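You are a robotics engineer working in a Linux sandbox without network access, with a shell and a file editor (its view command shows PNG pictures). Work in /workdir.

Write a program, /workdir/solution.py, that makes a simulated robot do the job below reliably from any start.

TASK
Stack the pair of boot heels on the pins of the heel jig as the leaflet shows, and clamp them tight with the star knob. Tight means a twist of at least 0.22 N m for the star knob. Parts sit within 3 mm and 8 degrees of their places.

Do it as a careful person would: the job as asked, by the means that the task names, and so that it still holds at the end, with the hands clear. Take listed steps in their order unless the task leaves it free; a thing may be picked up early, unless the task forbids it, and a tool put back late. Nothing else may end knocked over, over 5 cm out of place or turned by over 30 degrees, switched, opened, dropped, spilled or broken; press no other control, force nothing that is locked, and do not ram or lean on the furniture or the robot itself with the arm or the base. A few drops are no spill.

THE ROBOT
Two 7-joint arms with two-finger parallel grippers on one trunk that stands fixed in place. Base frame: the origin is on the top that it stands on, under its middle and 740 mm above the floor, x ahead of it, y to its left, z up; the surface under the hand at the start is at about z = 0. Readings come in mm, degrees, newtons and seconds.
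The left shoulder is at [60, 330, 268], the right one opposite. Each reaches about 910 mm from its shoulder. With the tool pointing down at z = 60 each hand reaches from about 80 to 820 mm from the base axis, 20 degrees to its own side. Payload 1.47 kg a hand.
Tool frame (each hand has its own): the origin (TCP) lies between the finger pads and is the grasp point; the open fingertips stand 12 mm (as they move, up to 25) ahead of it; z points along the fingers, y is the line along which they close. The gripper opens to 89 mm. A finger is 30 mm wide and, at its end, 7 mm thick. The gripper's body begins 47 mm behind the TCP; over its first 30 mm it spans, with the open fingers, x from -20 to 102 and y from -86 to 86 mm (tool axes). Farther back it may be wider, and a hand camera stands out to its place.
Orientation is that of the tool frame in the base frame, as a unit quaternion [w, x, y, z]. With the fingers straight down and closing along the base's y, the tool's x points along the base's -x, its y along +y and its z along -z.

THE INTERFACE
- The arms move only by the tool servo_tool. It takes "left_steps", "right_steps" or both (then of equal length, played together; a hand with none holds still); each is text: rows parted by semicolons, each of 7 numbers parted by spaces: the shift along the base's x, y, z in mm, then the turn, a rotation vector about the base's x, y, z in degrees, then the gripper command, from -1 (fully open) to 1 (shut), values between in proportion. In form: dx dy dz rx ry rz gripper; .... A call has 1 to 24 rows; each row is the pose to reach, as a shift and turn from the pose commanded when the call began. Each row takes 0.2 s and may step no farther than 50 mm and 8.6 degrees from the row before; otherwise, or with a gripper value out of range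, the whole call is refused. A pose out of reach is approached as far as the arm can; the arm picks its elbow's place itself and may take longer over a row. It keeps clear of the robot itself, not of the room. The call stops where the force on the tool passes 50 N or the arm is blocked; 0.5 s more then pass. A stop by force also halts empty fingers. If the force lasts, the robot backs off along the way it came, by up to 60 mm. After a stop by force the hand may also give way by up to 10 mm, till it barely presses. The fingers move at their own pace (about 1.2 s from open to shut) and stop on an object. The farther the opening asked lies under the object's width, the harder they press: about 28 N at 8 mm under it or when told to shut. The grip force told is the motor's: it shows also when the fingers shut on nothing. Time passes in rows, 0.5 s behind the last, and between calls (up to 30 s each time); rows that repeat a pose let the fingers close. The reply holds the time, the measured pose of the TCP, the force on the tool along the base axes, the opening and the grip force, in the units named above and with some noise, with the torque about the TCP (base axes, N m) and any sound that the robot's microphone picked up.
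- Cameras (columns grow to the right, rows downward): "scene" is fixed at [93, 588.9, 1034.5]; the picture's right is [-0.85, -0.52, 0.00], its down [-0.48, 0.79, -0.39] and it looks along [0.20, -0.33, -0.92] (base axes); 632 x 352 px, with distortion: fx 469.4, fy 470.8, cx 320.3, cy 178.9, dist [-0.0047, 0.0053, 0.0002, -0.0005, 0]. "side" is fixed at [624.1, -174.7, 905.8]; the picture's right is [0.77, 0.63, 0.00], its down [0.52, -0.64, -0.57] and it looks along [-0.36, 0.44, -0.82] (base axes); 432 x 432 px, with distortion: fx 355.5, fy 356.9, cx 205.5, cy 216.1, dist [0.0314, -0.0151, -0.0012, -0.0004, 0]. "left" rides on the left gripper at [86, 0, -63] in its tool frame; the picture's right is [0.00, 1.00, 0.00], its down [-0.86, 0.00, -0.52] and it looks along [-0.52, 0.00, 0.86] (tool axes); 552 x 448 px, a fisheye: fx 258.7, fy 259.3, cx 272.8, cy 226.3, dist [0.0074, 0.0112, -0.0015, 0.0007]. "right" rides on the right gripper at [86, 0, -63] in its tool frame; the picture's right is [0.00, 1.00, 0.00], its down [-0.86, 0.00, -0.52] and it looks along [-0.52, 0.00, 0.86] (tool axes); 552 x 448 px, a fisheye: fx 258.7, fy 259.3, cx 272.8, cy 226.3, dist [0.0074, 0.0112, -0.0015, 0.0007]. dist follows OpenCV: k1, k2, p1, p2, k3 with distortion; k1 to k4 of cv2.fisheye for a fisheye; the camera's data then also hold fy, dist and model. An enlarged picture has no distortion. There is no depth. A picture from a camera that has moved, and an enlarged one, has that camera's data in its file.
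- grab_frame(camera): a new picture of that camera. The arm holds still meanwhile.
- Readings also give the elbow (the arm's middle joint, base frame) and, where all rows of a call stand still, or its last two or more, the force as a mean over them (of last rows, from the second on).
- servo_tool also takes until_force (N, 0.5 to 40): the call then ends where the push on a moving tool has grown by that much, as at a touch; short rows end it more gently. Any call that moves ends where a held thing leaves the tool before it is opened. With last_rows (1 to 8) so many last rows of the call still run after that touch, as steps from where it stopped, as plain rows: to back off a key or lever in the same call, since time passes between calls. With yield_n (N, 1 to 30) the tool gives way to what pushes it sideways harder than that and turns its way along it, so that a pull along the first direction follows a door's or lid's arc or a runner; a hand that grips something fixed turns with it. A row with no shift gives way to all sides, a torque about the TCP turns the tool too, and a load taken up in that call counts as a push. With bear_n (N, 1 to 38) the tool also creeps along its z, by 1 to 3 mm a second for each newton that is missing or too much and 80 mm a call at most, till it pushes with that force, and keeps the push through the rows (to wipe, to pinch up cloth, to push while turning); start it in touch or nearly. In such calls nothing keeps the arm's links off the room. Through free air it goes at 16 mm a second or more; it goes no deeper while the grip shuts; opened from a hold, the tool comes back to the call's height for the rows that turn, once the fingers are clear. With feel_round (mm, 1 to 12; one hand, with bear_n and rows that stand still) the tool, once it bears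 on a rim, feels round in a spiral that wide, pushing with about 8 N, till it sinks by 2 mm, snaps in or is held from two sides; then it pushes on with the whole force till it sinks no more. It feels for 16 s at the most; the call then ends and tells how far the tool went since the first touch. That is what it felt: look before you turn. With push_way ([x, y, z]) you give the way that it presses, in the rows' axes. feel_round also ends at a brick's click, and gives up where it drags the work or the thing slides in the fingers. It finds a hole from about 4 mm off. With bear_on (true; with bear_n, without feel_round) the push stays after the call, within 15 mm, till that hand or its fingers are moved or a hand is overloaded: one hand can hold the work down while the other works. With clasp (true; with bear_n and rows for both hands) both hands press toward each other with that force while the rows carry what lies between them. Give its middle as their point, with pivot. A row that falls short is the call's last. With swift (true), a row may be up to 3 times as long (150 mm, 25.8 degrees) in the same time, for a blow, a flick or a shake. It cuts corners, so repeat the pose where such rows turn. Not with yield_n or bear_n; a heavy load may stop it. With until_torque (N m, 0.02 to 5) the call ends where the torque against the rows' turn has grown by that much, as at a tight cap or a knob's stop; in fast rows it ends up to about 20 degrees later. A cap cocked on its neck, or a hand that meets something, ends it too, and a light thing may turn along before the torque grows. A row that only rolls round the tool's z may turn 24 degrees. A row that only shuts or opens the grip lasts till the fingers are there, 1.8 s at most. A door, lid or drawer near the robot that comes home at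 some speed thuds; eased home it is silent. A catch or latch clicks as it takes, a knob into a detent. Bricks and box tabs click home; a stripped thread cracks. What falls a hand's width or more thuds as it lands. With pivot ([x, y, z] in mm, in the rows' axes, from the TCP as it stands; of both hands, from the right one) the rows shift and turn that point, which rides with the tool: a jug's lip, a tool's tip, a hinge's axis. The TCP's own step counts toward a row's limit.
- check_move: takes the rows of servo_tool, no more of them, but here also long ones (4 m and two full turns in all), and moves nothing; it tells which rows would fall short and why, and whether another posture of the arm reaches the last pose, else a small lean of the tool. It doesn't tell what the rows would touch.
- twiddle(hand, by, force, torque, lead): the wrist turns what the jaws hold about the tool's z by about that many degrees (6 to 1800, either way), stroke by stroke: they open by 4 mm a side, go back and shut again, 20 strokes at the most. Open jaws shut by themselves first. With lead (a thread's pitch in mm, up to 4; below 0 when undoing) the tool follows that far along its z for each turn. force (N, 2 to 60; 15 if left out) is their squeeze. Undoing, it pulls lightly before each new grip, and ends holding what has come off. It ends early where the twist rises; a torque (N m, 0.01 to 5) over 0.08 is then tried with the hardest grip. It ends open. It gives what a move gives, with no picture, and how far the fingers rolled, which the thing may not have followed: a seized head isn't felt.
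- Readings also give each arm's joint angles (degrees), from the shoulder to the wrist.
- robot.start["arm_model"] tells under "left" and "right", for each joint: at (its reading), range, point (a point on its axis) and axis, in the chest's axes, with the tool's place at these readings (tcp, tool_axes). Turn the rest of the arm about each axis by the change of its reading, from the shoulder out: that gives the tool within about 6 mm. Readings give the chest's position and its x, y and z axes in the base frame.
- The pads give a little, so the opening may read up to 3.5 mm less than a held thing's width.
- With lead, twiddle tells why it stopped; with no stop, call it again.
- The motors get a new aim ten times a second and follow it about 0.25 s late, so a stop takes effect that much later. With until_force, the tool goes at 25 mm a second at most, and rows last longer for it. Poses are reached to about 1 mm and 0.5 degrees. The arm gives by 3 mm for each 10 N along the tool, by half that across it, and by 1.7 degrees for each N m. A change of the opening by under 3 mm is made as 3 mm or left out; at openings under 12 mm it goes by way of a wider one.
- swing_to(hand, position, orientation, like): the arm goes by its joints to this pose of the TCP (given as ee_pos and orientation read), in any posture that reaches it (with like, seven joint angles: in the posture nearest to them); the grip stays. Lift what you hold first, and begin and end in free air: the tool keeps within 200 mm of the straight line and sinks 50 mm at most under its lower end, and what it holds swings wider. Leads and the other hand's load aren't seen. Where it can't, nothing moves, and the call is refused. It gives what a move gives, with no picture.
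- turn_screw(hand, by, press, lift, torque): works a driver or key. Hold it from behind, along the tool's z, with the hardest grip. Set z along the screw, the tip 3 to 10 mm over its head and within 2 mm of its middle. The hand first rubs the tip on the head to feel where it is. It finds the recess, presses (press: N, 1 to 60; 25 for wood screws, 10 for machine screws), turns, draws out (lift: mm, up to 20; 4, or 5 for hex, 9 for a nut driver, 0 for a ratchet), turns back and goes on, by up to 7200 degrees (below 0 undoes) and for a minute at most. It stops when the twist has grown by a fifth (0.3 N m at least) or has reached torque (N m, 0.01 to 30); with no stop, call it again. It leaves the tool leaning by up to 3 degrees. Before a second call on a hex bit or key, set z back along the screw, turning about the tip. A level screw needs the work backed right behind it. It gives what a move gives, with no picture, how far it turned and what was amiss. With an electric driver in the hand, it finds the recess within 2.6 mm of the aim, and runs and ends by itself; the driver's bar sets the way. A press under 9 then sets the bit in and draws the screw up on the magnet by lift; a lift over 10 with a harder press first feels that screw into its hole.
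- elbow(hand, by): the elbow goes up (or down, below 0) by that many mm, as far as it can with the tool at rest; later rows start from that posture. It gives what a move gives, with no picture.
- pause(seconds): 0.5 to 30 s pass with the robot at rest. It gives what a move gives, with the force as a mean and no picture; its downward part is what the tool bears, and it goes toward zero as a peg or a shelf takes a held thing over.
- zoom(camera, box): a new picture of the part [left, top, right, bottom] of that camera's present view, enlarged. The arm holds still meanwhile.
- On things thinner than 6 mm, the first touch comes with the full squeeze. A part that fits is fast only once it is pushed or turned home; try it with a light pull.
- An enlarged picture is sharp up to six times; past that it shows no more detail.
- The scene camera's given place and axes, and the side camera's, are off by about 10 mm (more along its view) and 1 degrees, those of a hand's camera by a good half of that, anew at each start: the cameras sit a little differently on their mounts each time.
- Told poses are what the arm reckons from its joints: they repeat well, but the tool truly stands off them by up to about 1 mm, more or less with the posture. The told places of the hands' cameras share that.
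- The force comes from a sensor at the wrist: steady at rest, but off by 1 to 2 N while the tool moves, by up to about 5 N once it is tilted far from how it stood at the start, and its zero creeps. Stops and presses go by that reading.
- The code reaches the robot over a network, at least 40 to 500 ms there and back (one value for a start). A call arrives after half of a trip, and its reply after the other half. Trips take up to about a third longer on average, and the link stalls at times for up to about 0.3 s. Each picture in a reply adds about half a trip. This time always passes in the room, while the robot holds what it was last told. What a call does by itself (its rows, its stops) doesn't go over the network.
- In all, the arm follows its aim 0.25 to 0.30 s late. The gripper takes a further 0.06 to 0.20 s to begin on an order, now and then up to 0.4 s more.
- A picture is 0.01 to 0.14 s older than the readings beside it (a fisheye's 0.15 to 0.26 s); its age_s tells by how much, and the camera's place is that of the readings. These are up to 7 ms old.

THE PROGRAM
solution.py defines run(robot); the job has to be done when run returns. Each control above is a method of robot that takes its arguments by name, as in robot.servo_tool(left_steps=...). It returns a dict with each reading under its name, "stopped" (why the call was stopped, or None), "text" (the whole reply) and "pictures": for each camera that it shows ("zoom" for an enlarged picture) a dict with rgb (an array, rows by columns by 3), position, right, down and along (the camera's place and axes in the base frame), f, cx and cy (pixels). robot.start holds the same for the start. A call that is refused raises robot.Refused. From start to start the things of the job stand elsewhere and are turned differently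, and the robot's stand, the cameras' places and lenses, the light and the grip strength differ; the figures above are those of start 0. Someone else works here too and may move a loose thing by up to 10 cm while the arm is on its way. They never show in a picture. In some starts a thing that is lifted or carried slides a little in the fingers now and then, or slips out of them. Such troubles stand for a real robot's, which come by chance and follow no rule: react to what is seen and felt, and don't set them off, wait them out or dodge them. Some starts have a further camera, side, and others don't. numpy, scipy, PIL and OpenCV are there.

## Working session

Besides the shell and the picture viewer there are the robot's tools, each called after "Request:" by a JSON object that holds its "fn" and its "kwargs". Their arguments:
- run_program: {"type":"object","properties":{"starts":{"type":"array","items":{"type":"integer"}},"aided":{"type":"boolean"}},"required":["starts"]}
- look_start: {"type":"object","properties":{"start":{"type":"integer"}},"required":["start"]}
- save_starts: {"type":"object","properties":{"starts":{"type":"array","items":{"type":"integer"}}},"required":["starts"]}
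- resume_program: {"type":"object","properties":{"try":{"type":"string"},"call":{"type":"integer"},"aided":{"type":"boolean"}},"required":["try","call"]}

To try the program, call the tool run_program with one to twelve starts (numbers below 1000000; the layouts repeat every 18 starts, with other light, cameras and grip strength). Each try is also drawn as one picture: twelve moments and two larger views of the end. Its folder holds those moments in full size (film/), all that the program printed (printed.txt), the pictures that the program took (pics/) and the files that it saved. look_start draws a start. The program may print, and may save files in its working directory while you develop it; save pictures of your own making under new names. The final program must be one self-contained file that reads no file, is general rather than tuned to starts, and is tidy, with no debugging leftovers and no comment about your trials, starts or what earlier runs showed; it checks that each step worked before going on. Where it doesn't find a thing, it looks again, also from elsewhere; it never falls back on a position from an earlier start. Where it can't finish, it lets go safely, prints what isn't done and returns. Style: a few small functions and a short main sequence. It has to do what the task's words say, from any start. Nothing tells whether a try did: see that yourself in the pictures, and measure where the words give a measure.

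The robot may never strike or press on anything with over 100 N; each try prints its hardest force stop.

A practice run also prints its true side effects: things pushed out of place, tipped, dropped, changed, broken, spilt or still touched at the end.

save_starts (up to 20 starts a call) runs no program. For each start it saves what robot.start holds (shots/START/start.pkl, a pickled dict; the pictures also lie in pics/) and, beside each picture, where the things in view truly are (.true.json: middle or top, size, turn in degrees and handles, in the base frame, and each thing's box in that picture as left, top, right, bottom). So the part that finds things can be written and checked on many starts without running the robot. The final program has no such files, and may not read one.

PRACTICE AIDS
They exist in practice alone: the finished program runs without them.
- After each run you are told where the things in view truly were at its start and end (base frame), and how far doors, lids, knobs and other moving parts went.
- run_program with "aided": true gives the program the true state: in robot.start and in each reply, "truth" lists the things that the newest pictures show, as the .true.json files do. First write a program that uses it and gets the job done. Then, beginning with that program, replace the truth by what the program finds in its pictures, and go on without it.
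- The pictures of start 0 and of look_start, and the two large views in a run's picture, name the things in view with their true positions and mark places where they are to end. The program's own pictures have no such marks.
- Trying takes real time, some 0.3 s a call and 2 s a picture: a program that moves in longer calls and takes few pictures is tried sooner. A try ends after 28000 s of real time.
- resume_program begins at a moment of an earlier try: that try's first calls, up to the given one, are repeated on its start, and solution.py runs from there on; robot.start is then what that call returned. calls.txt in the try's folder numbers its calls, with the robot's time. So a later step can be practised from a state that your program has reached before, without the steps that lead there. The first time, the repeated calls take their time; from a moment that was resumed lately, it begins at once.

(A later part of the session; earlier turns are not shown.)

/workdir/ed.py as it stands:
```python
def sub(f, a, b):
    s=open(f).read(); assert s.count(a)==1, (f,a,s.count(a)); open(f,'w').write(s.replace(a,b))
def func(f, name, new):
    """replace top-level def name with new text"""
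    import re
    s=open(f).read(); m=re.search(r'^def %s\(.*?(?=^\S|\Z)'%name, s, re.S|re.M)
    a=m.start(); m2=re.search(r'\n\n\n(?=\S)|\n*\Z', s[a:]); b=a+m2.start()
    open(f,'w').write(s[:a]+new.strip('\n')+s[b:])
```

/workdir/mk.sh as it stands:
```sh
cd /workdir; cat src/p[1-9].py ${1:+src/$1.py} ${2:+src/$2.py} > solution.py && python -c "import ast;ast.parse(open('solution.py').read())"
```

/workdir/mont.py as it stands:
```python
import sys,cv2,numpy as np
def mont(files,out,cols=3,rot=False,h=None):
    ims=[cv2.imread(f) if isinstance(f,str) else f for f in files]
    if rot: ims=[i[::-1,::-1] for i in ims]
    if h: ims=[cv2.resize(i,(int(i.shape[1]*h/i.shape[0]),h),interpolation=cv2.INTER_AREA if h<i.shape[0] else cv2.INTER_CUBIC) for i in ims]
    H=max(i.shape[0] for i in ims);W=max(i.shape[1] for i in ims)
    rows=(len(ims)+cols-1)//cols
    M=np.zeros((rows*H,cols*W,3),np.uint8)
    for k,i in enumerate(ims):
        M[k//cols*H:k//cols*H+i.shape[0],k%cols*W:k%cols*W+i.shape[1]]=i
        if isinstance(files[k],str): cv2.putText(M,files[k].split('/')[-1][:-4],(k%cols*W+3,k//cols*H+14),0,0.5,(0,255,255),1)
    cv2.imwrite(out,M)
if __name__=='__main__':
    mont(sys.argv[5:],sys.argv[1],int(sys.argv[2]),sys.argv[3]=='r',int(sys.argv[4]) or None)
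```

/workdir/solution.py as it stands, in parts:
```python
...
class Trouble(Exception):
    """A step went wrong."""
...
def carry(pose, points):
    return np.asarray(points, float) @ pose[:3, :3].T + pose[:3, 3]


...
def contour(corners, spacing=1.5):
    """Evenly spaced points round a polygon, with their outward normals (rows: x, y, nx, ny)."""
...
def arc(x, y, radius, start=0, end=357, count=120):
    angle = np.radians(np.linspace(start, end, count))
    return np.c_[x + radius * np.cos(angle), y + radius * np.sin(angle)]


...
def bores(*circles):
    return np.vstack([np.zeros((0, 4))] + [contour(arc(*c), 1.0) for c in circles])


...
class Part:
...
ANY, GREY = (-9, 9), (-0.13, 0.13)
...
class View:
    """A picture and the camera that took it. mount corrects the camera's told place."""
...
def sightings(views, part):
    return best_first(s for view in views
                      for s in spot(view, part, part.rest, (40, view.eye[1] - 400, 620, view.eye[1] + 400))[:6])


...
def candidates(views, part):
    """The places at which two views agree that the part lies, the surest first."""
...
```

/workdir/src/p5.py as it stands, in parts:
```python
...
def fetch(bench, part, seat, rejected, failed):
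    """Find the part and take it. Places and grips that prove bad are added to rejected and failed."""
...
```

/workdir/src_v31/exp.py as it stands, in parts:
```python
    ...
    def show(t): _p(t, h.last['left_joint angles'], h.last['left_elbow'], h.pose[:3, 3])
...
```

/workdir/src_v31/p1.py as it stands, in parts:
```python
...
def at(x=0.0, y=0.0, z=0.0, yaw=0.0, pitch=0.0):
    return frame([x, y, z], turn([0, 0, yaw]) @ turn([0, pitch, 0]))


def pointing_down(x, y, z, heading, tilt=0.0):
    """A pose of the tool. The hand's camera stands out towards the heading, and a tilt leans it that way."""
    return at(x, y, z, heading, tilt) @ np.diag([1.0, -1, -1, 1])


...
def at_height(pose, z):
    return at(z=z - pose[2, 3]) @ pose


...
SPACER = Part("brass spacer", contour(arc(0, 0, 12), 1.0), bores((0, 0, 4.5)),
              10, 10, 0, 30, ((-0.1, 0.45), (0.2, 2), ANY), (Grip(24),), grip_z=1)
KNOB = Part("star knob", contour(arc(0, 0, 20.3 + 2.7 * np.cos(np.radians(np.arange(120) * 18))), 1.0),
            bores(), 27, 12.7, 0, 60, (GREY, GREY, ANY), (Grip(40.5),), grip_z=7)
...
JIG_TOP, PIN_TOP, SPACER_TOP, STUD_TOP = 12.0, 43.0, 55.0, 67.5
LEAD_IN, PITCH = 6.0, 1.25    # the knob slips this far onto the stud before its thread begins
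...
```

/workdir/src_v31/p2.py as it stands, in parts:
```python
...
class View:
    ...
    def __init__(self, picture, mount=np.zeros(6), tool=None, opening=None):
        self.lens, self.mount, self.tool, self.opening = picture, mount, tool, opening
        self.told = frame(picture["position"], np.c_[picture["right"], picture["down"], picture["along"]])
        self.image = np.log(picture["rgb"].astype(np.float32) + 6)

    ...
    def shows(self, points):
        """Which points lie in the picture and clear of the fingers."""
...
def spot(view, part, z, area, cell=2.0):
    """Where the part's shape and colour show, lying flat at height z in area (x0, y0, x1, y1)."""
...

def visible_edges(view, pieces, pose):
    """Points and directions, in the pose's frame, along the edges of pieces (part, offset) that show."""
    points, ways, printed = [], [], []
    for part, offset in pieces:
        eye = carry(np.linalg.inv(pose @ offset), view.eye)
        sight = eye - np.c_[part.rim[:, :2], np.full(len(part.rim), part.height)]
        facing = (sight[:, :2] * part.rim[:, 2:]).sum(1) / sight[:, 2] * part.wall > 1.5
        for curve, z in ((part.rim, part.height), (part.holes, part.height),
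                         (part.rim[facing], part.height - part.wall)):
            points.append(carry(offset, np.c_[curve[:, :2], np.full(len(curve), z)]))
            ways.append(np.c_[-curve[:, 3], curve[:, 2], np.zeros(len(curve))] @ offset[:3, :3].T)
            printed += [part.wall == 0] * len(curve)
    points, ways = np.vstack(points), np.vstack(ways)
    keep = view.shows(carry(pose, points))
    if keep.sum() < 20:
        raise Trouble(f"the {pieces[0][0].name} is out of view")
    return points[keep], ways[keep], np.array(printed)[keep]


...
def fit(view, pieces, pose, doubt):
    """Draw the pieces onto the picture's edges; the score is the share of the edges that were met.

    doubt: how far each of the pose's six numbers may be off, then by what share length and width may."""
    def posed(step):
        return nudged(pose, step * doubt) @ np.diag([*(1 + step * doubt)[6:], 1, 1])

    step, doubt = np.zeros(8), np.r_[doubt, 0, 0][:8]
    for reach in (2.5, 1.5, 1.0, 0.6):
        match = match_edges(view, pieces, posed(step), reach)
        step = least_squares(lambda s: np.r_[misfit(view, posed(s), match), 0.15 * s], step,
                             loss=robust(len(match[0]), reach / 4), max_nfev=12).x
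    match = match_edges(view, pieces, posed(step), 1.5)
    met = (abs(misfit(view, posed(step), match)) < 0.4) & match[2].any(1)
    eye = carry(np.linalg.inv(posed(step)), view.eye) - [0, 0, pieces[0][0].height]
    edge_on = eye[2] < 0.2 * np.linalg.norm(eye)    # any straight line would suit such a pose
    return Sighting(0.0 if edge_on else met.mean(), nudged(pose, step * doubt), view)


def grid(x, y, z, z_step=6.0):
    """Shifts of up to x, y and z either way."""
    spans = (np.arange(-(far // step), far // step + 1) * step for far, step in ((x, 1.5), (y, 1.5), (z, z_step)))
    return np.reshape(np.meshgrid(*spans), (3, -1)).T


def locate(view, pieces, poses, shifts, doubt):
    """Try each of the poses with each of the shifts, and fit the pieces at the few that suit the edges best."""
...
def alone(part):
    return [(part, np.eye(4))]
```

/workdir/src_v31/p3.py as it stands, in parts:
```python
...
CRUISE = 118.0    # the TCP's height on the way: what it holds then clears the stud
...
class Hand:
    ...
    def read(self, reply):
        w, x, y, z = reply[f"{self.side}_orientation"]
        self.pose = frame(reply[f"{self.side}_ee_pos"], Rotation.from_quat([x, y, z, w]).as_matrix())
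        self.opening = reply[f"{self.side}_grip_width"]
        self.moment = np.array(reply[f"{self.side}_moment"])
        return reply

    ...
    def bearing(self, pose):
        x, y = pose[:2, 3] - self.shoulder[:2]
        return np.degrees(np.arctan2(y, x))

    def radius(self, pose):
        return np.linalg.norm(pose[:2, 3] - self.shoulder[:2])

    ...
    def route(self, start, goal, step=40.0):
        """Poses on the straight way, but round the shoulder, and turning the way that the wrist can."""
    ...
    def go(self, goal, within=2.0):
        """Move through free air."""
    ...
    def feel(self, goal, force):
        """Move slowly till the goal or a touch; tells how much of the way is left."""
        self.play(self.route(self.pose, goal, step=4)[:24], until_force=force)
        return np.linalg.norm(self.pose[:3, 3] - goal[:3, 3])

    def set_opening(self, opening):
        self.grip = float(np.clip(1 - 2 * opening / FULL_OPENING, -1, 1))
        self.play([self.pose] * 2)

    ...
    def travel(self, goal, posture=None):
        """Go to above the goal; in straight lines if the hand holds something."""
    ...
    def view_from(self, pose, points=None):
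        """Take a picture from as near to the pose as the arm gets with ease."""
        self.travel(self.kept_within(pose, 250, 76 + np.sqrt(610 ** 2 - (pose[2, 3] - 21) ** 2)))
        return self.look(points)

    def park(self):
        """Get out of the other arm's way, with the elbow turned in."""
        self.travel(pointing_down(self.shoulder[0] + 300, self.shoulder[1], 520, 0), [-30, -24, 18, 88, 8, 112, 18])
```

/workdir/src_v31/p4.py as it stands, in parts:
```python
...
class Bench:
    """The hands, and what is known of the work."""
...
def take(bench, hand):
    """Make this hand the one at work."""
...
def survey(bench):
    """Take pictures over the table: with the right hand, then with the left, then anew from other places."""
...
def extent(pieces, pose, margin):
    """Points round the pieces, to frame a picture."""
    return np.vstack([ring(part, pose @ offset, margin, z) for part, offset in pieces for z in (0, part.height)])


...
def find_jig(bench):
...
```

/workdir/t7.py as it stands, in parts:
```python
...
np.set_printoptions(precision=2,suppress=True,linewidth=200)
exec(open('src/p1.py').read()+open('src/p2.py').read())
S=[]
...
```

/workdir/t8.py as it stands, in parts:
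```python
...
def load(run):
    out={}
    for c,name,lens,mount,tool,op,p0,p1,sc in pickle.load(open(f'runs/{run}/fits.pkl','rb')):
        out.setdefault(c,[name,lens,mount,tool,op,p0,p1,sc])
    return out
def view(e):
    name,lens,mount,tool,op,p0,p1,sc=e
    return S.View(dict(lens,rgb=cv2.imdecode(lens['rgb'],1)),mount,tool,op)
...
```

```bash
cd /workdir && cat > src/falldata.py <<'E'


_RNG = np.random.default_rng()
def _toss(bench, part):
    plan, held = fetch(bench, part, at(z=STUD_TOP - LEAD_IN), [], [])
    hand = plan.hand
    hand.go(at_height(hand.pose, CRUISE))
    over = at_height(hand.jig @ at(z=60) @ np.linalg.inv(held), CRUISE)
    way = hand.route(hand.pose, over, step=15)
    goal = way[_RNG.integers(max(1, len(way) // 3))]
    hand.go(goal)
    z = _RNG.choice([70, 100])
    hand.go(pointing_down(*goal[:2, 3], 110, hand.bearing(goal), -_RNG.uniform(35, 60) - 15 * (part is SPACER)))
    hand.feel(at_height(hand.pose, z - 20 * (part is SPACER)), 5)
    _p('DROP', part.name, (hand.pose @ held)[:3, 3])
    hand.set_opening(hand.opening + 8)
    hand.travel(hand.pose)
    bench.views.clear()
def _pack(v): return (dict(v.lens, rgb=cv2.imencode('.png', v.lens['rgb'])[1]), v.mount.copy(), v.tool, v.opening)
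def _run(robot):
    bench = Bench(robot); find_jig(bench)
    for part in (SPACER, KNOB):
        with suppress(Trouble): _toss(bench, part)
    survey(bench); survey(bench)
    data = {'survey': [_pack(v) for v in sum(bench.views.values(), [])], 'jig': bench.jig}
    bench.at_work.park()
    truth = {t['name']: t for c in ('scene', 'right') for t in robot.grab_frame(camera=c)['truth']}
    for part in (SPACER, KNOB):
        if part.name not in truth: continue
        t = truth[part.name]; _p(t)
        place = at(*t['middle'][:2])
        hand = min(bench.hands, key=lambda h: abs(h.radius(place) - 400))
        take(bench, hand)
        views = []
        for roll in (-150, -90, 90, 150):
            with suppress(Trouble):
                views.append(_pack(hand.view_from(place @ at(yaw=hand.bearing(place) + roll) @ pointing_down(30, 0, 130, 0, 15),
                                                  extent(alone(KNOB), place, 14))))
        data[part.name] = (t, views)
    pickle.dump(data, open('fall.pkl', 'wb'))
E
ls shots | head -3; cat shots/0/pics/000_scene.true.json | head -c 500; sh mk.sh dbg falldata
```

```text
0
1
10
{"time_s": 0.0, "things": [{"name": "rubber top piece", "centre": [264.0, 489.0, 25.0], "size": [53.0, 60.0, 7.0], "yaw": -75.0, "tilt": 0, "foot_top_z": [21.0, 28.0], "box": [258, 268, 289, 297]}, {"name": "rubber top piece", "centre": [166.0, -65.0, 25.0], "size": [53.0, 60.0, 7.0], "yaw": -96.0, "tilt": 0, "foot_top_z": [21.0, 28.0], "box": [410, 95, 438, 119]}, {"name": "dark leather lift", "centre": [206.0, 372.0, 24.0], "size": [54.0, 61.0, 6.0], "yaw": -69.0, "tilt": 0, "foot_top_z": [21.
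```

```bash
cd /workdir && sed -i "s/t\['middle'\]/t['centre']/" src/falldata.py && python - <<'E'
s=open('src/falldata.py').read()
s=s.replace("""    truth = {t['name']: t for c in ('scene', 'right') for t in robot.grab_frame(camera=c)['truth']}
""","""    truth = {}
    for c in ('scene', 'right', 'left'):
        t = robot.grab_frame(camera=c)['truth']
        truth.update({x['name']: x for x in (t['things'] if isinstance(t, dict) else t)})
""")
open('src/falldata.py','w').write(s)
E
sh mk.sh dbg falldata
```

```text
(no output)
```

Request:
{"fn": "run_program", "kwargs": {"starts": [0,2,3,5,9,11], "aided": true}}

```text
start 0: the program ran to its end; ended at 267 s after 169 calls; force stops 0; side effects: none; picture: runs/033_start0/film.png
truly, at the start (base frame, mm): rubber top piece middle [264.0, 489.0, 25.0], turned -75.0 degrees; rubber top piece middle [166.0, -65.0, 25.0], turned -96.0 degrees; dark leather lift middle [206.0, 372.0, 24.0], turned -69.0 degrees; dark leather lift middle [181.0, 26.0, 24.0], turned -99.0 degrees; pale leather lift middle [176.0, 460.0, 24.0], turned -72.0 degrees; pale leather lift middle [257.0, -80.0, 24.0], turned -99.0 degrees; fibre seat lift middle [292.0, 401.0, 24.0], turned -72.0 degrees; fibre seat lift middle [271.0, 11.0, 24.0], turned -102.0 degrees; press plate middle [428.0, 125.0, 18.0], turned -120.0 degrees; brass spacer middle [487.0, -88.0, 5.0], turned 70.0 degrees; star knob middle [423.0, 280.0, 14.0], turned -68.0 degrees; wooden block middle [428.0, 125.0, 7.0], turned -120.0 degrees; lift board middle [218.0, -27.0, 11.0], turned -99.0 degrees; heel leaflet middle [621.0, 245.0, 133.0], turned -91.0 degrees; die spring middle [421.0, -202.0, 31.0], turned 90.0 degrees; hook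 punch middle [315.0, -202.0, 31.0], turned 90.0 degrees
truly, at the end (base frame, mm): rubber top piece middle [264.0, 489.0, 25.0], turned -75.0 degrees; rubber top piece middle [166.0, -65.0, 25.0], turned -96.0 degrees; dark leather lift middle [206.0, 372.0, 24.0], turned -69.0 degrees; dark leather lift middle [181.0, 26.0, 24.0], turned -99.0 degrees; pale leather lift middle [176.0, 460.0, 24.0], turned -72.0 degrees; pale leather lift middle [257.0, -80.0, 24.0], turned -99.0 degrees; fibre seat lift middle [292.0, 401.0, 24.0], turned -72.0 degrees; fibre seat lift middle [271.0, 11.0, 24.0], turned -102.0 degrees; press plate middle [428.0, 125.0, 18.0], turned -120.0 degrees; brass spacer middle [515.0, -91.0, 5.0], turned -148.0 degrees; star knob middle [500.0, 282.0, 14.0], turned -30.0 degrees; heel leaflet middle [621.0, 245.0, 133.0], turned -91.0 degrees; lift board middle [234.0, 431.0, 11.0], turned -72.0 degrees; lift board middle [218.0, -27.0, 11.0], turned -99.0 degrees

start 2: the program ran to its end; ended at 169 s after 105 calls; force stops 0; side effects: none; picture: runs/033_start2/film.png
truly, at the start (base frame, mm): rubber top piece middle [263.0, 203.0, 25.0], turned -102.0 degrees; rubber top piece middle [260.0, -331.0, 25.0], turned -82.0 degrees; dark leather lift middle [157.0, 127.0, 24.0], turned -96.0 degrees; dark leather lift middle [252.0, -239.0, 24.0], turned -85.0 degrees; pale leather lift middle [171.0, 218.0, 24.0], turned -99.0 degrees; pale leather lift middle [351.0, -322.0, 24.0], turned -85.0 degrees; fibre seat lift middle [248.0, 113.0, 24.0], turned -99.0 degrees; fibre seat lift middle [343.0, -231.0, 24.0], turned -88.0 degrees; press plate middle [381.0, 13.0, 18.0], turned -68.0 degrees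; brass spacer middle [116.0, -107.0, 5.0], turned -159.0 degrees; star knob middle [136.0, -26.0, 14.0], turned -125.0 degrees; heel leaflet middle [574.0, -60.0, 133.0], turned -88.0 degrees; wooden block middle [381.0, 13.0, 7.0], turned -68.0 degrees; lift board middle [301.0, -281.0, 11.0], turned -85.0 degrees; lift board middle [209.0, 165.0, 11.0], turned -99.0 degrees
truly, at the end (base frame, mm): rubber top piece middle [263.0, 203.0, 25.0], turned -102.0 degrees; rubber top piece middle [260.0, -331.0, 25.0], turned -82.0 degrees; dark leather lift middle [157.0, 127.0, 24.0], turned -96.0 degrees; dark leather lift middle [252.0, -239.0, 24.0], turned -85.0 degrees; pale leather lift middle [171.0, 218.0, 24.0], turned -99.0 degrees; pale leather lift middle [351.0, -322.0, 24.0], turned -85.0 degrees; fibre seat lift middle [248.0, 113.0, 24.0], turned -99.0 degrees; fibre seat lift middle [343.0, -231.0, 24.0], turned -88.0 degrees; press plate middle [381.0, 13.0, 18.0], turned -68.0 degrees; brass spacer middle [172.0, 8.0, 12.0], turned -56.0 degrees; star knob middle [150.0, -20.0, 16.0], turned -103.0 degrees; lift board middle [209.0, 165.0, 11.0], turned -99.0 degrees; lift board middle [301.0, -281.0, 11.0], turned -85.0 degrees; heel leaflet middle [574.0, -60.0, 133.0], turned -88.0 degrees

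start 3: the program ran to its end; ended at 237 s after 150 calls; force stops 0; side effects: none; picture: runs/033_start3/film.png
truly, at the start (base frame, mm): rubber top piece middle [340.0, 322.0, 25.0], turned -71.0 degrees; rubber top piece middle [196.0, -300.0, 25.0], turned -89.0 degrees; dark leather lift middle [289.0, 203.0, 24.0], turned -65.0 degrees; dark leather lift middle [200.0, -208.0, 24.0], turned -92.0 degrees; pale leather lift middle [254.0, 288.0, 24.0], turned -68.0 degrees; pale leather lift middle [288.0, -304.0, 24.0], turned -92.0 degrees; fibre seat lift middle [374.0, 237.0, 24.0], turned -68.0 degrees; fibre seat lift middle [291.0, -212.0, 24.0], turned -95.0 degrees; press plate middle [421.0, 41.0, 18.0], turned -86.0 degrees; brass spacer middle [434.0, -108.0, 5.0], turned 105.0 degrees; star knob middle [386.0, -171.0, 14.0], turned 179.0 degrees; heel leaflet middle [581.0, 39.0, 133.0], turned -88.0 degrees; wooden block middle [421.0, 41.0, 7.0], turned -86.0 degrees; lift board middle [314.0, 262.0, 11.0], turned -68.0 degrees
truly, at the end (base frame, mm): rubber top piece middle [340.0, 322.0, 25.0], turned -71.0 degrees; rubber top piece middle [196.0, -300.0, 25.0], turned -89.0 degrees; dark leather lift middle [289.0, 203.0, 24.0], turned -65.0 degrees; dark leather lift middle [200.0, -208.0, 24.0], turned -92.0 degrees; pale leather lift middle [254.0, 288.0, 24.0], turned -68.0 degrees; pale leather lift middle [288.0, -304.0, 24.0], turned -92.0 degrees; fibre seat lift middle [374.0, 237.0, 24.0], turned -68.0 degrees; fibre seat lift middle [291.0, -212.0, 24.0], turned -95.0 degrees; press plate middle [421.0, 41.0, 18.0], turned -86.0 degrees; brass spacer middle [476.0, -59.0, 12.0], turned -151.0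 degrees; star knob middle [415.0, -134.0, 16.0], turned -136.0 degrees; wooden block middle [421.0, 41.0, 7.0], turned -86.0 degrees; lift board middle [243.0, -256.0, 11.0], turned -92.0 degrees; heel leaflet middle [581.0, 39.0, 133.0], turned -88.0 degrees; die spring middle [421.0, -402.0, 31.0], turned 90.0 degrees; hook punch middle [315.0, -402.0, 31.0], turned 90.0 degrees

start 5: the program ran to its end; ended at 270 s after 156 calls; force stops 0; side effects: none; picture: runs/033_start5/film.png
truly, at the start (base frame, mm): rubber top piece middle [303.0, 350.0, 25.0], turned -90.0 degrees; rubber top piece middle [173.0, -207.0, 25.0], turned -82.0 degrees; dark leather lift middle [217.0, 252.0, 24.0], turned -84.0 degrees; dark leather lift middle [164.0, -116.0, 24.0], turned -85.0 degrees; pale leather lift middle [211.0, 344.0, 24.0], turned -87.0 degrees; pale leather lift middle [264.0, -200.0, 24.0], turned -85.0 degrees; fibre seat lift middle [308.0, 258.0, 24.0], turned -87.0 degrees; fibre seat lift middle [256.0, -108.0, 24.0], turned -88.0 degrees; press plate middle [427.0, 119.0, 18.0], turned -112.0 degrees; brass spacer middle [507.0, -156.0, 5.0], turned -145.0 degrees; star knob middle [357.0, -55.0, 14.0], turned 123.0 degrees; wooden block middle [427.0, 119.0, 7.0], turned -112.0 degrees; heel leaflet middle [619.0, 105.0, 133.0], turned -91.0 degrees; lift board middle [259.0, 301.0, 11.0], turned -87.0 degrees; lift board middle [214.0, -158.0, 11.0], turned -85.0 degrees; die spring middle [421.0, -302.0, 31.0], turned 90.0 degrees
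truly, at the end (base frame, mm): rubber top piece middle [303.0, 350.0, 25.0], turned -90.0 degrees; rubber top piece middle [173.0, -207.0, 25.0], turned -82.0 degrees; dark leather lift middle [217.0, 252.0, 24.0], turned -84.0 degrees; dark leather lift middle [164.0, -116.0, 24.0], turned -85.0 degrees; pale leather lift middle [211.0, 344.0, 24.0], turned -87.0 degrees; pale leather lift middle [264.0, -200.0, 24.0], turned -85.0 degrees; fibre seat lift middle [308.0, 258.0, 24.0], turned -87.0 degrees; fibre seat lift middle [256.0, -108.0, 24.0], turned -88.0 degrees; press plate middle [427.0, 119.0, 18.0], turned -112.0 degrees; brass spacer middle [451.0, -93.0, 5.0], turned 157.0 degrees; star knob middle [320.0, -68.0, 16.0], turned 90.0 degrees; lift board middle [214.0, -158.0, 11.0], turned -85.0 degrees; hook punch middle [315.0, -302.0, 31.0], turned 90.0 degrees; eyelet die middle [261.0, -302.0, 22.0], turned 90.0 degrees; nylon collar middle [365.0, -302.0, 14.0], turned 90.0 degrees; die spring middle [421.0, -302.0, 31.0], turned 90.0 degrees

start 9: the program ran to its end; ended at 231 s after 141 calls; force stops 0; side effects: none; picture: runs/033_start9/film.png
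truly, at the start (base frame, mm): rubber top piece middle [411.0, 314.0, 25.0], turned -93.0 degrees; rubber top piece middle [232.0, -262.0, 25.0], turned -98.0 degrees; dark leather lift middle [319.0, 223.0, 24.0], turned -87.0 degrees; dark leather lift middle [250.0, -171.0, 24.0], turned -101.0 degrees; pale leather lift middle [319.0, 314.0, 24.0], turned -90.0 degrees; pale leather lift middle [322.0, -279.0, 24.0], turned -101.0 degrees; fibre seat lift middle [410.0, 222.0, 24.0], turned -90.0 degrees; fibre seat lift middle [339.0, -189.0, 24.0], turned -104.0 degrees; press plate middle [416.0, 82.0, 18.0], turned -85.0 degrees; brass spacer middle [90.0, 181.0, 5.0], turned 82.0 degrees; star knob middle [455.0, -52.0, 14.0], turned 68.0 degrees; lift board middle [364.0, 268.0, 11.0], turned -90.0 degrees; wooden block middle [416.0, 82.0, 7.0], turned -85.0 degrees; heel leaflet middle [612.0, -63.0, 133.0], turned -93.0 degrees; lift board middle [285.0, -225.0, 11.0], turned -101.0 degrees
truly, at the end (base frame, mm): rubber top piece middle [411.0, 314.0, 25.0], turned -93.0 degrees; rubber top piece middle [232.0, -262.0, 25.0], turned -98.0 degrees; dark leather lift middle [319.0, 223.0, 24.0], turned -87.0 degrees; dark leather lift middle [250.0, -171.0, 24.0], turned -101.0 degrees; pale leather lift middle [319.0, 314.0, 24.0], turned -90.0 degrees; pale leather lift middle [322.0, -279.0, 24.0], turned -101.0 degrees; fibre seat lift middle [410.0, 222.0, 24.0], turned -90.0 degrees; fibre seat lift middle [339.0, -189.0, 24.0], turned -104.0 degrees; press plate middle [416.0, 82.0, 18.0], turned -85.0 degrees; brass spacer middle [131.0, 146.0, 5.0], turned 105.0 degrees; star knob middle [457.0, -146.0, 14.0], turned 75.0 degrees;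 heel leaflet middle [612.0, -63.0, 133.0], turned -93.0 degrees; lift board middle [285.0, -225.0, 11.0], turned -101.0 degrees; wooden block middle [416.0, 82.0, 7.0], turned -85.0 degrees; die spring middle [421.0, -402.0, 31.0], turned 90.0 degrees; nylon collar middle [365.0, -402.0, 14.0], turned 90.0 degrees

start 11: the program ran to its end; ended at 243 s after 159 calls; force stops 0; side effects: none; picture: runs/033_start11/film.png
truly, at the start (base frame, mm): rubber top piece middle [460.0, 394.0, 25.0], turned -99.0 degrees; rubber top piece middle [163.0, -102.0, 25.0], turned -116.0 degrees; dark leather lift middle [359.0, 311.0, 24.0], turned -93.0 degrees; dark leather lift middle [208.0, -22.0, 24.0], turned -119.0 degrees; pale leather lift middle [368.0, 403.0, 24.0], turned -96.0 degrees; pale leather lift middle [243.0, -147.0, 24.0], turned -119.0 degrees; fibre seat lift middle [450.0, 302.0, 24.0], turned -96.0 degrees; fibre seat lift middle [288.0, -67.0, 24.0], turned -122.0 degrees; press plate middle [437.0, 154.0, 18.0], turned -96.0 degrees; brass spacer middle [126.0, 201.0, 5.0], turned -66.0 degrees; star knob middle [466.0, -26.0, 14.0], turned -96.0 degrees; wooden block middle [437.0, 154.0, 7.0], turned -96.0 degrees; heel leaflet middle [632.0, 90.0, 133.0], turned -90.0 degrees; lift board middle [409.0, 353.0, 11.0], turned -96.0 degrees; lift board middle [225.0, -84.0, 11.0], turned -119.0 degrees
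truly, at the end (base frame, mm): rubber top piece middle [460.0, 394.0, 25.0], turned -99.0 degrees; rubber top piece middle [163.0, -102.0, 25.0], turned -116.0 degrees; dark leather lift middle [359.0, 311.0, 24.0], turned -93.0 degrees; dark leather lift middle [208.0, -22.0, 24.0], turned -119.0 degrees; pale leather lift middle [368.0, 403.0, 24.0], turned -96.0 degrees; pale leather lift middle [243.0, -147.0, 24.0], turned -119.0 degrees; fibre seat lift middle [450.0, 302.0, 24.0], turned -96.0 degrees; fibre seat lift middle [288.0, -67.0, 24.0], turned -122.0 degrees; press plate middle [437.0, 154.0, 18.0], turned -96.0 degrees; brass spacer middle [237.0, 206.0, 5.0], turned 160.0 degrees; star knob middle [458.0, -12.0, 16.0], turned -161.0 degrees; wooden block middle [437.0, 154.0, 7.0], turned -96.0 degrees; heel leaflet middle [632.0, 90.0, 133.0], turned -90.0 degrees; lift board middle [225.0, -84.0, 11.0], turned -119.0 degrees; die spring middle [421.0, -302.0, 31.0], turned 90.0 degrees; nylon collar middle [365.0, -302.0, 14.0], turned 90.0 degrees
```

```bash
cd /workdir && grep -E "name|Trace|Error|!!|DROP" runs/033_*/dbg.txt | cut -c1-230; cat > t11.py <<'E'
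import pickle,glob,cv2,numpy as np
import solution as S
def V(p):
    lens,mount,tool,op=p
    return S.View(dict(lens,rgb=cv2.imdecode(lens['rgb'],1)),mount,tool,op)
DATA={f.split('/')[1]:pickle.load(open(f,'rb')) for f in sorted(glob.glob('runs/033_*/fall.pkl'))}
if __name__=='__main__':
    from mont import mont
    ims=[]
    for k,d in DATA.items():
        for n in ('star knob','brass spacer'):
            if n in d and (n=='star knob' or d[n][0]['tilt']>5):
                for p in d[n][1][:4]:
                    im=np.ascontiguousarray(V(p).lens['rgb'][:,:,::-1]); cv2.putText(im,k[4:],(4,40),0,1.5,(0,255,255),3); ims.append(im)
    mont(ims,'v/a.png',8,False,180)
E
python t11.py
```

```text
runs/033_start0/dbg.txt: 67   110 DROP brass spacer [497.06 -93.86  67.03]
runs/033_start0/dbg.txt:105   173 DROP star knob [437.74 266.35  53.06]
runs/033_start0/dbg.txt:129   209 {'name': 'brass spacer', 'centre': [515.0, -91.0, 5.0], 'size': [24.0, 24.0, 10.0], 'yaw': -148.0, 'tilt': 0, 'foot_top_z': [0.0, 10.0]}
runs/033_start0/dbg.txt:148   236 {'name': 'star knob', 'centre': [500.0, 282.0, 14.0], 'size': [47.0, 40.0, 27.0], 'yaw': -30.0, 'tilt': 180, 'foot_top_z': [0.0, 27.0]}
runs/033_start11/dbg.txt: 55    92 DROP brass spacer [199.61 183.32  63.94]
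runs/033_start11/dbg.txt: 87   145 DROP star knob [469.2   -5.    45.29]
runs/033_start11/dbg.txt:128   200 {'name': 'brass spacer', 'centre': [237.0, 206.0, 5.0], 'size': [24.0, 24.0, 10.0], 'yaw': 160.0, 'tilt': 180, 'foot_top_z': [0.0, 10.0]}
runs/033_start11/dbg.txt:140   217 {'name': 'star knob', 'centre': [458.0, -12.0, 16.0], 'size': [47.0, 40.0, 27.0], 'yaw': -161.0, 'tilt': 54, 'foot_top_z': [-16.0, 48.0]}
runs/033_start2/dbg.txt: 51    87   !! examine the star knob is not where it was seen
runs/033_start2/dbg.txt: 51    87   !! fetch the star knob is not where it was seen
runs/033_start2/dbg.txt: 65   112 {'name': 'brass spacer', 'centre': [172.0, 8.0, 12.0], 'size': [24.0, 24.0, 10.0], 'yaw': -56.0, 'tilt': 90, 'foot_top_z': [-2.0, 26.0]}
runs/033_start2/dbg.txt: 77   129 {'name': 'star knob', 'centre': [150.0, -20.0, 16.0], 'size': [47.0, 40.0, 27.0], 'yaw': -103.0, 'tilt': 54, 'foot_top_z': [-16.0, 48.0]}
runs/033_start3/dbg.txt: 48    84 DROP brass spacer [419.56 -66.86  66.03]
runs/033_start3/dbg.txt: 80   136 DROP star knob [ 384.05 -120.29   44.81]
runs/033_start3/dbg.txt:116   188 {'name': 'brass spacer', 'centre': [476.0, -59.0, 12.0], 'size': [24.0, 24.0, 10.0], 'yaw': -151.0, 'tilt': 90, 'foot_top_z': [-3.0, 26.0]}
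runs/033_start3/dbg.txt:135   215 {'name': 'star knob', 'centre': [415.0, -134.0, 16.0], 'size': [47.0, 40.0, 27.0], 'yaw': -136.0, 'tilt': 54, 'foot_top_z': [-8.0, 40.0]}
runs/033_start5/dbg.txt: 65   119 DROP brass spacer [ 480.22 -118.63   83.52]
runs/033_start5/dbg.txt:101   184 DROP star knob [362.48 -13.14  78.  ]
runs/033_start5/dbg.txt:124   219 {'name': 'brass spacer', 'centre': [451.0, -93.0, 5.0], 'size': [24.0, 24.0, 10.0], 'yaw': 157.0, 'tilt': 180, 'foot_top_z': [0.0, 10.0]}
runs/033_start5/dbg.txt:143   247 {'name': 'star knob', 'centre': [320.0, -68.0, 16.0], 'size': [47.0, 40.0, 27.0], 'yaw': 90.0, 'tilt': 52, 'foot_top_z': [-9.0, 42.0]}
runs/033_start9/dbg.txt: 47    88 DROP brass spacer [137.06 175.35  42.41]
runs/033_start9/dbg.txt: 87   150   !! examine the star knob is not where it was seen
runs/033_start9/dbg.txt: 87   150   !! grasp the star knob is not where it was seen
runs/033_start9/dbg.txt: 87   150   !! fetch the star knob is not where it was seen
runs/033_start9/dbg.txt:108   184 {'name': 'brass spacer', 'centre': [131.0, 146.0, 5.0], 'size': [24.0, 24.0, 10.0], 'yaw': 105.0, 'tilt': 180, 'foot_top_z': [0.0, 10.0]}
runs/033_start9/dbg.txt:122   204 {'name': 'star knob', 'centre': [457.0, -146.0, 14.0], 'size': [47.0, 40.0, 27.0], 'yaw': 75.0, 'tilt': 0, 'foot_top_z': [0.0, 27.0]}
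```

View /workdir/v/a.png

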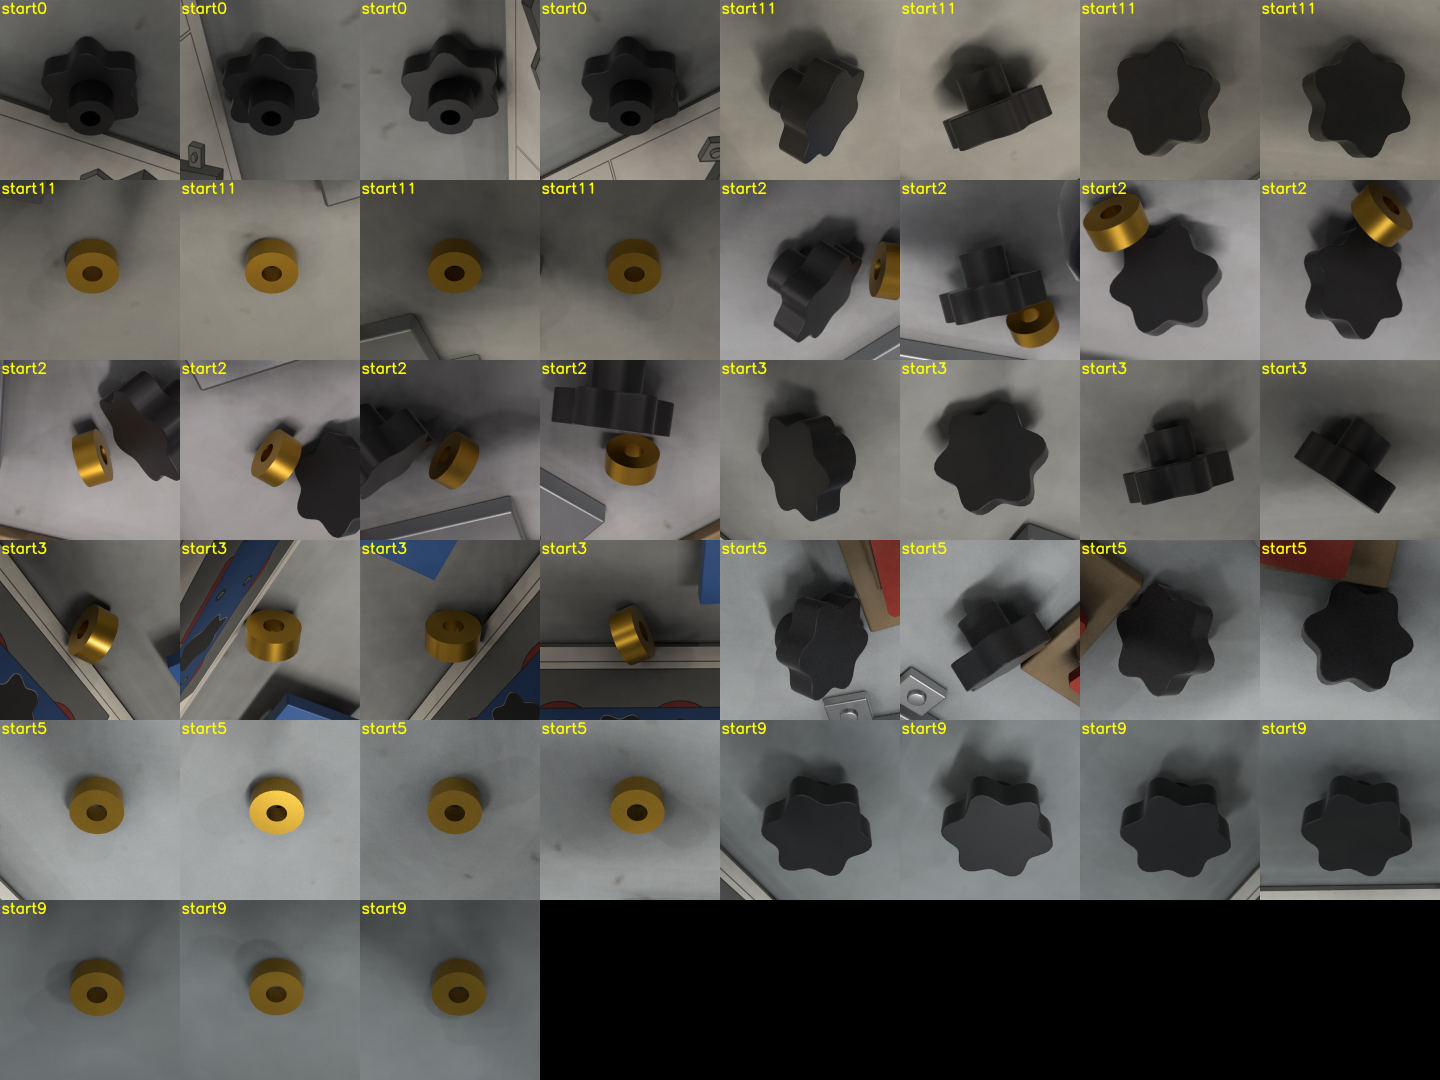

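```bash
cd /workdir && python - <<'E'
from ed import sub, func
func('src/p2.py','visible_edges','''
def visible_edges(view, pieces, pose):
    """Points and directions, in the pose's frame, along the edges of pieces (part, offset) that show."""
    points, ways, printed = [], [], []
    for part, offset in pieces:
        eye = carry(np.linalg.inv(pose @ offset), view.eye)
        near, far = sorted((part.height, part.height - part.wall), key=lambda z: abs(eye[2] - z))
        facing = ((eye[:2] - part.rim[:, :2]) * part.rim[:, 2:]).sum(1) * part.wall > 1.5 * abs(eye[2] - near)
        for curve, z in ((part.rim, near), (part.holes, near), (part.rim[facing], far)):
            points.append(carry(offset, np.c_[curve[:, :2], np.full(len(curve), z)]))
            ways.append(np.c_[-curve[:, 3], curve[:, 2], np.zeros(len(curve))] @ offset[:3, :3].T)
            printed += [part.wall == 0] * len(curve)
    points, ways = np.vstack(points), np.vstack(ways)
    keep = view.shows(carry(pose, points))
    if keep.sum() < 20:
        raise Trouble(f"the {pieces[0][0].name} is out of view")
    return points[keep], ways[keep], np.array(printed)[keep]
''')
sub('src/p2.py','edge_on = eye[2] < 0.2','edge_on = abs(eye[2]) < 0.2')
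E
sh mk.sh; cat > t12.py <<'E'
import numpy as np,cv2,time
import solution as S
from solution import *
from t11 import DATA,V
from mont import mont
np.set_printoptions(precision=2, suppress=True, linewidth=200)
t,views=DATA['033_start0']['star knob']
for r in (9.5,10,10.5,11):
  for zz in (14.3,):
    HUB=Part("hub",contour(arc(0,0,r),1.0),bores((0,0,4)),14.3,14.3,0,30,KNOB.colour)
    out=[]
    for p in views:
        v=V(p)
        poses=[at(*t['centre'],yaw=w,pitch=180)@at(z=-13.5) for w in range(0,60,10)]
        s=locate(v,alone(KNOB)+alone(HUB),poses,grid(6,6,0),(3,3,3,3,3,3))
        h=fit(v,alone(HUB),s.pose,(1,1,2,.1,.1,.1,.1,.1))
        out.append((s.score,s.pose[2,3],(np.linalg.inv(s.pose)@h.pose)[2,3],fit(v,alone(HUB),s.pose,(1,1,.5,.1,.1,.1)).score))
    print(r,np.array(out).T.round(2).tolist())
# lump search
from dataclasses import replace
import functools
for name,LUMP,cell in (('star knob',Part("lump",contour(arc(0,0,19)),bores(),15,0,0,15,(GREY,GREY,(-9,-0.55))),4.0),
                  ('star knob',Part("lump",contour(arc(0,0,19)),bores(),15,0,0,15,(GREY,GREY,(-9,-0.55))),3.0),
                  ('brass spacer',Part("lump",contour(arc(0,0,10)),bores(),12,0,0,15,SPACER.colour),2.0),
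                  ('brass spacer',Part("lump",contour(arc(0,0,10)),bores(),12,0,0,15,SPACER.colour),3.0)):
    S.spot.__defaults__=(cell,)
    print(name,cell)
    for k,d in DATA.items():
        t=d[name][0]; vs=[V(p) for p in d['survey']]
        c=candidates(vs,LUMP); ss=sightings(vs,LUMP)
        print(' ',k,t['tilt'],[round(s.score,2) for s in ss if np.linalg.norm(s.pose[:2,3]-t['centre'][:2])<25],'|',[(round(s.score,2),round(np.linalg.norm(s.pose[:2,3]-t['centre'][:2]))) for s in c][:7])
E
python t12.py | sed 's/np.float32//g; s/np.float64//g'
```

```text
9.5 [[0.79, 0.81, 0.74, 0.77], [27.07, 27.84, 27.38, 27.61], [0.41, 0.9, 2.22, 0.97], [0.89, 0.86, 0.78, 0.87]]
10 [[0.87, 0.86, 0.84, 0.83], [26.9, 26.89, 26.57, 26.69], [1.75, 1.38, 1.94, 1.62], [0.92, 0.91, 0.93, 0.91]]
10.5 [[0.66, 0.7, 0.64, 0.62], [27.12, 27.3, 27.18, 27.04], [1.96, 2.5, 3.03, 2.94], [0.62, 0.59, 0.64, 0.61]]
11 [[0.59, 0.62, 0.57, 0.58], [27.03, 27.2, 27.22, 27.19], [1.88, 1.91, 2.99, 2.59], [0.4, 0.41, 0.33, 0.42]]
star knob 4.0
  033_start0 180 [(0.87), (0.85), (0.82), (0.81), (0.73)] | [((0.99), 0), ((0.57), 328), ((0.41), 476), ((0.38), 286)]
  033_start11 54 [(0.84), (0.64), (0.58), (0.53)] | [((0.89), 3), ((0.61), 415), ((0.58), 416), ((0.56), 319), ((0.55), 329)]
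  033_start2 54 [(0.82), (0.78), (0.64)] | [((0.95), 7), ((0.57), 251), ((0.55), 265), ((0.44), 328), ((0.37), 326)]
  033_start3 54 [(0.79), (0.7), (0.58), (0.51)] | [((0.9), 13), ((0.57), 379), ((0.54), 17), ((0.45), 285), ((0.41), 461), ((0.39), 461)]
  033_start5 52 [(0.75), (0.66), (0.64), (0.44)] | [((0.74), 4), ((0.48), 420), ((0.44), 209), ((0.38), 428)]
  033_start9 0 [(0.7), (0.64), (0.38)] | [((0.82), 3), ((0.44), 258)]
star knob 3.0
  033_start0 180 [(0.82), (0.74), (0.71), (0.71), (0.64)] | [((0.88), 2), ((0.58), 505), ((0.52), 318), ((0.43), 468), ((0.4), 318), ((0.37), 281)]
  033_start11 54 [(0.74), (0.56), (0.55), (0.51), (0.43)] | [((0.8), 1), ((0.58), 417), ((0.57), 330), ((0.56), 409), ((0.53), 315)]
  033_start2 54 [(0.76), (0.71), (0.55), (0.49)] | [((0.88), 7), ((0.55), 252), ((0.54), 266), ((0.41), 331), ((0.37), 327)]
  033_start3 54 [(0.74), (0.66), (0.53), (0.52)] | [((0.85), 8), ((0.68), 15), ((0.55), 473), ((0.55), 376), ((0.55), 471), ((0.44), 282)]
  033_start5 52 [(0.69), (0.66), (0.6), (0.45)] | [((0.83), 4), ((0.47), 206), ((0.44), 419), ((0.39), 424), ((0.37), 172)]
  033_start9 0 [(0.57), (0.52), (0.41)] | [((0.7), 4), ((0.43), 262)]
brass spacer 2.0
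  033_start0 0 [(0.82), (0.76), (0.73), (0.49)] | [((0.94), 3), ((0.82), 352), ((0.82), 284), ((0.81), 298), ((0.59), 312), ((0.55), 584), ((0.54), 224)]
  033_start11 180 [(0.86), (0.83), (0.81), (0.81), (0.74)] | [((0.98), 1), ((0.84), 514), ((0.82), 601), ((0.81), 552), ((0.78), 640), ((0.62), 332), ((0.57), 197)]
  033_start2 90 [(0.72), (0.66), (0.6)] | [((0.84), 1), ((0.83), 509), ((0.56), 102), ((0.56), 351), ((0.4), 123)]
  033_start3 90 [(0.6), (0.57)] | [((0.81), 443), ((0.74), 0), ((0.57), 362), ((0.56), 250), ((0.52), 320), ((0.52), 453)]
  033_start5 180 [(0.87), (0.69), (0.47), (0.41)] | [((0.93), 5), ((0.84), 249), ((0.82), 317), ((0.8), 391), ((0.61), 415), ((0.55), 403), ((0.54), 486)]
  033_start9 180 [(0.8), (0.76)] | [((0.93), 3), ((0.84), 577), ((0.79), 606), ((0.57), 447), ((0.56), 604), ((0.55), 335), ((0.4), 248)]
brass spacer 3.0
  033_start0 0 [(0.73), (0.63), (0.6), (0.49)] | [((0.83), 4), ((0.74), 283), ((0.73), 352), ((0.7), 298), ((0.62), 583), ((0.61), 311), ((0.59), 233)]
  033_start11 180 [(0.75), (0.73), (0.7), (0.7), (0.65), (0.41)] | [((0.89), 4), ((0.76), 595), ((0.72), 514), ((0.69), 551), ((0.68), 641), ((0.64), 332), ((0.6), 197)]
  033_start2 90 [(0.61), (0.57), (0.54)] | [((0.78), 509), ((0.74), 1), ((0.65), 357), ((0.46), 122), ((0.4), 208)]
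  033_start3 90 [(0.57), (0.55)] | [((0.71), 2), ((0.66), 444), ((0.59), 360), ((0.57), 429), ((0.45), 319), ((0.44), 410), ((0.4), 418)]
  033_start5 180 [(0.84), (0.63)] | [((0.89), 4), ((0.76), 248), ((0.7), 317), ((0.67), 390), ((0.66), 412), ((0.6), 425), ((0.6), 487)]
  033_start9 180 [(0.69), (0.67), (0.44), (0.4)] | [((0.83), 4), ((0.74), 577), ((0.69), 605), ((0.6), 248), ((0.55), 448), ((0.54), 335), ((0.43), 330)]
```

```bash
cd /workdir && cat > t13.py <<'E'
import numpy as np,cv2,time
import solution as S
from solution import *
from t11 import DATA,V
from mont import mont
np.set_printoptions(precision=2, suppress=True, linewidth=200)
HUB=Part("hub",contour(arc(0,0,10),1.0),bores((0,0,4)),14.3,14.3,0,30,KNOB.colour)
rng=np.random.default_rng(0)
for part,pieces,leans in ((KNOB,alone(KNOB)+alone(HUB),(54,90,180)),(SPACER,alone(SPACER),(90,))):
  for k,d in DATA.items():
    t,views=d[part.name]
    place=at(*(np.array(t['centre'][:2])+rng.uniform(-6,6,2)),13)
    poses=[place@at(yaw=w,pitch=l)@at(z=-0.55*part.height,yaw=30) for l in leans for w in range(0,360,12)]
    out=[];t0=time.time()
    for p in views:
        try: s=locate(V(p),pieces,poses,grid(12,12,6),(4,4,4,6,6,6))
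        except Trouble as e: out.append(str(e)); continue
        c=carry(s.pose,[0,0,part.height/2])
        out.append('%.2f L%3.0f w%4.0f d%s'%(s.score,np.degrees(np.arccos(s.pose[2,2])),np.degrees(np.arctan2(s.pose[1,2],s.pose[0,2])),(c-t['centre']).round().astype(int)))
    print(k[9:],part.name[:5],t['tilt'],' | '.join(out),'%.0fs'%(time.time()-t0))
E
python t13.py
```

```text
0 star  180 0.87 L180 w  53 d[ 0  0 -1] | 0.87 L180 w 111 d[ 0  1 -1] | 0.84 L180 w-161 d[ 0  0 -1] | 0.81 L180 w -69 d[ 0  0 -1] 10s
11 star  54 0.74 L 54 w 155 d[ 0  0 -1] | 0.40 L176 w -72 d[  3  -4 -12] | 0.75 L 54 w 153 d[-1  0  1] | 0.74 L 55 w 153 d[-1 -1  1] 10s
2 star  54 0.36 L 51 w  60 d[ -3   2 -10] | 0.34 L 89 w 142 d[ 8  7 -5] | 0.74 L 55 w  31 d[-2 -2  0] | 0.69 L 55 w  32 d[-1 -2  0] 9s
3 star  54 0.70 L 53 w -46 d[-1  1 -1] | 0.73 L 55 w -47 d[-1  1  0] | 0.37 L176 w -23 d[ 8 -1 -9] | 0.32 L178 w 131 d[ 6  3 -9] 10s
5 star  52 0.71 L 52 w 178 d[-1  0  0] | 0.38 L180 w -36 d[ -2   1 -10] | 0.76 L 52 w 178 d[-1  1  0] | 0.73 L 51 w 178 d[-1  0  1] 11s
9 star  0 0.70 L180 w -90 d[ 0  1 13] | 0.68 L179 w -10 d[ 0  1 14] | 0.70 L179 w-159 d[ 0  1 13] | 0.72 L180 w  86 d[ 0  1 13] 10s
0 brass 0 0.67 L102 w  58 d[2 3 4] | 0.65 L 78 w -63 d[-1  3  4] | 0.52 L 76 w 112 d[0 2 3] | 0.72 L102 w  -2 d[5 0 3] 2s
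11 brass 180 0.71 L100 w 101 d[-1  5  3] | 0.67 L 99 w 161 d[-4  2  4] | 0.39 L 86 w 160 d[-12   4  24] | 0.38 L 96 w  44 d[-8 -7 23] 2s
2 brass 90 0.87 L 90 w  33 d[1 0 0] | 0.93 L 90 w  33 d[2 0 0] | 0.98 L 90 w-146 d[2 0 0] | 0.90 L 90 w-147 d[ 2  0 -1] 2s
3 brass 90 0.93 L 90 w -61 d[-1  0 -1] | 0.96 L 90 w 119 d[-1  0 -1] | 0.94 L 90 w -61 d[-1  0 -1] | 0.95 L 90 w -61 d[-2  0  0] 2s
5 brass 180 0.48 L 94 w  57 d[-6 -9 13] | 0.53 L103 w 114 d[ 0 -2  3] | 0.37 L 98 w -55 d[-9 14 30] | 0.46 L 75 w-178 d[-5  0  4] 2s
9 brass 180 0.62 L 76 w -69 d[-2  7  2] | 0.62 L105 w 171 d[-3  3  5] | 0.65 L104 w  51 d[1 4 6] 2s
```

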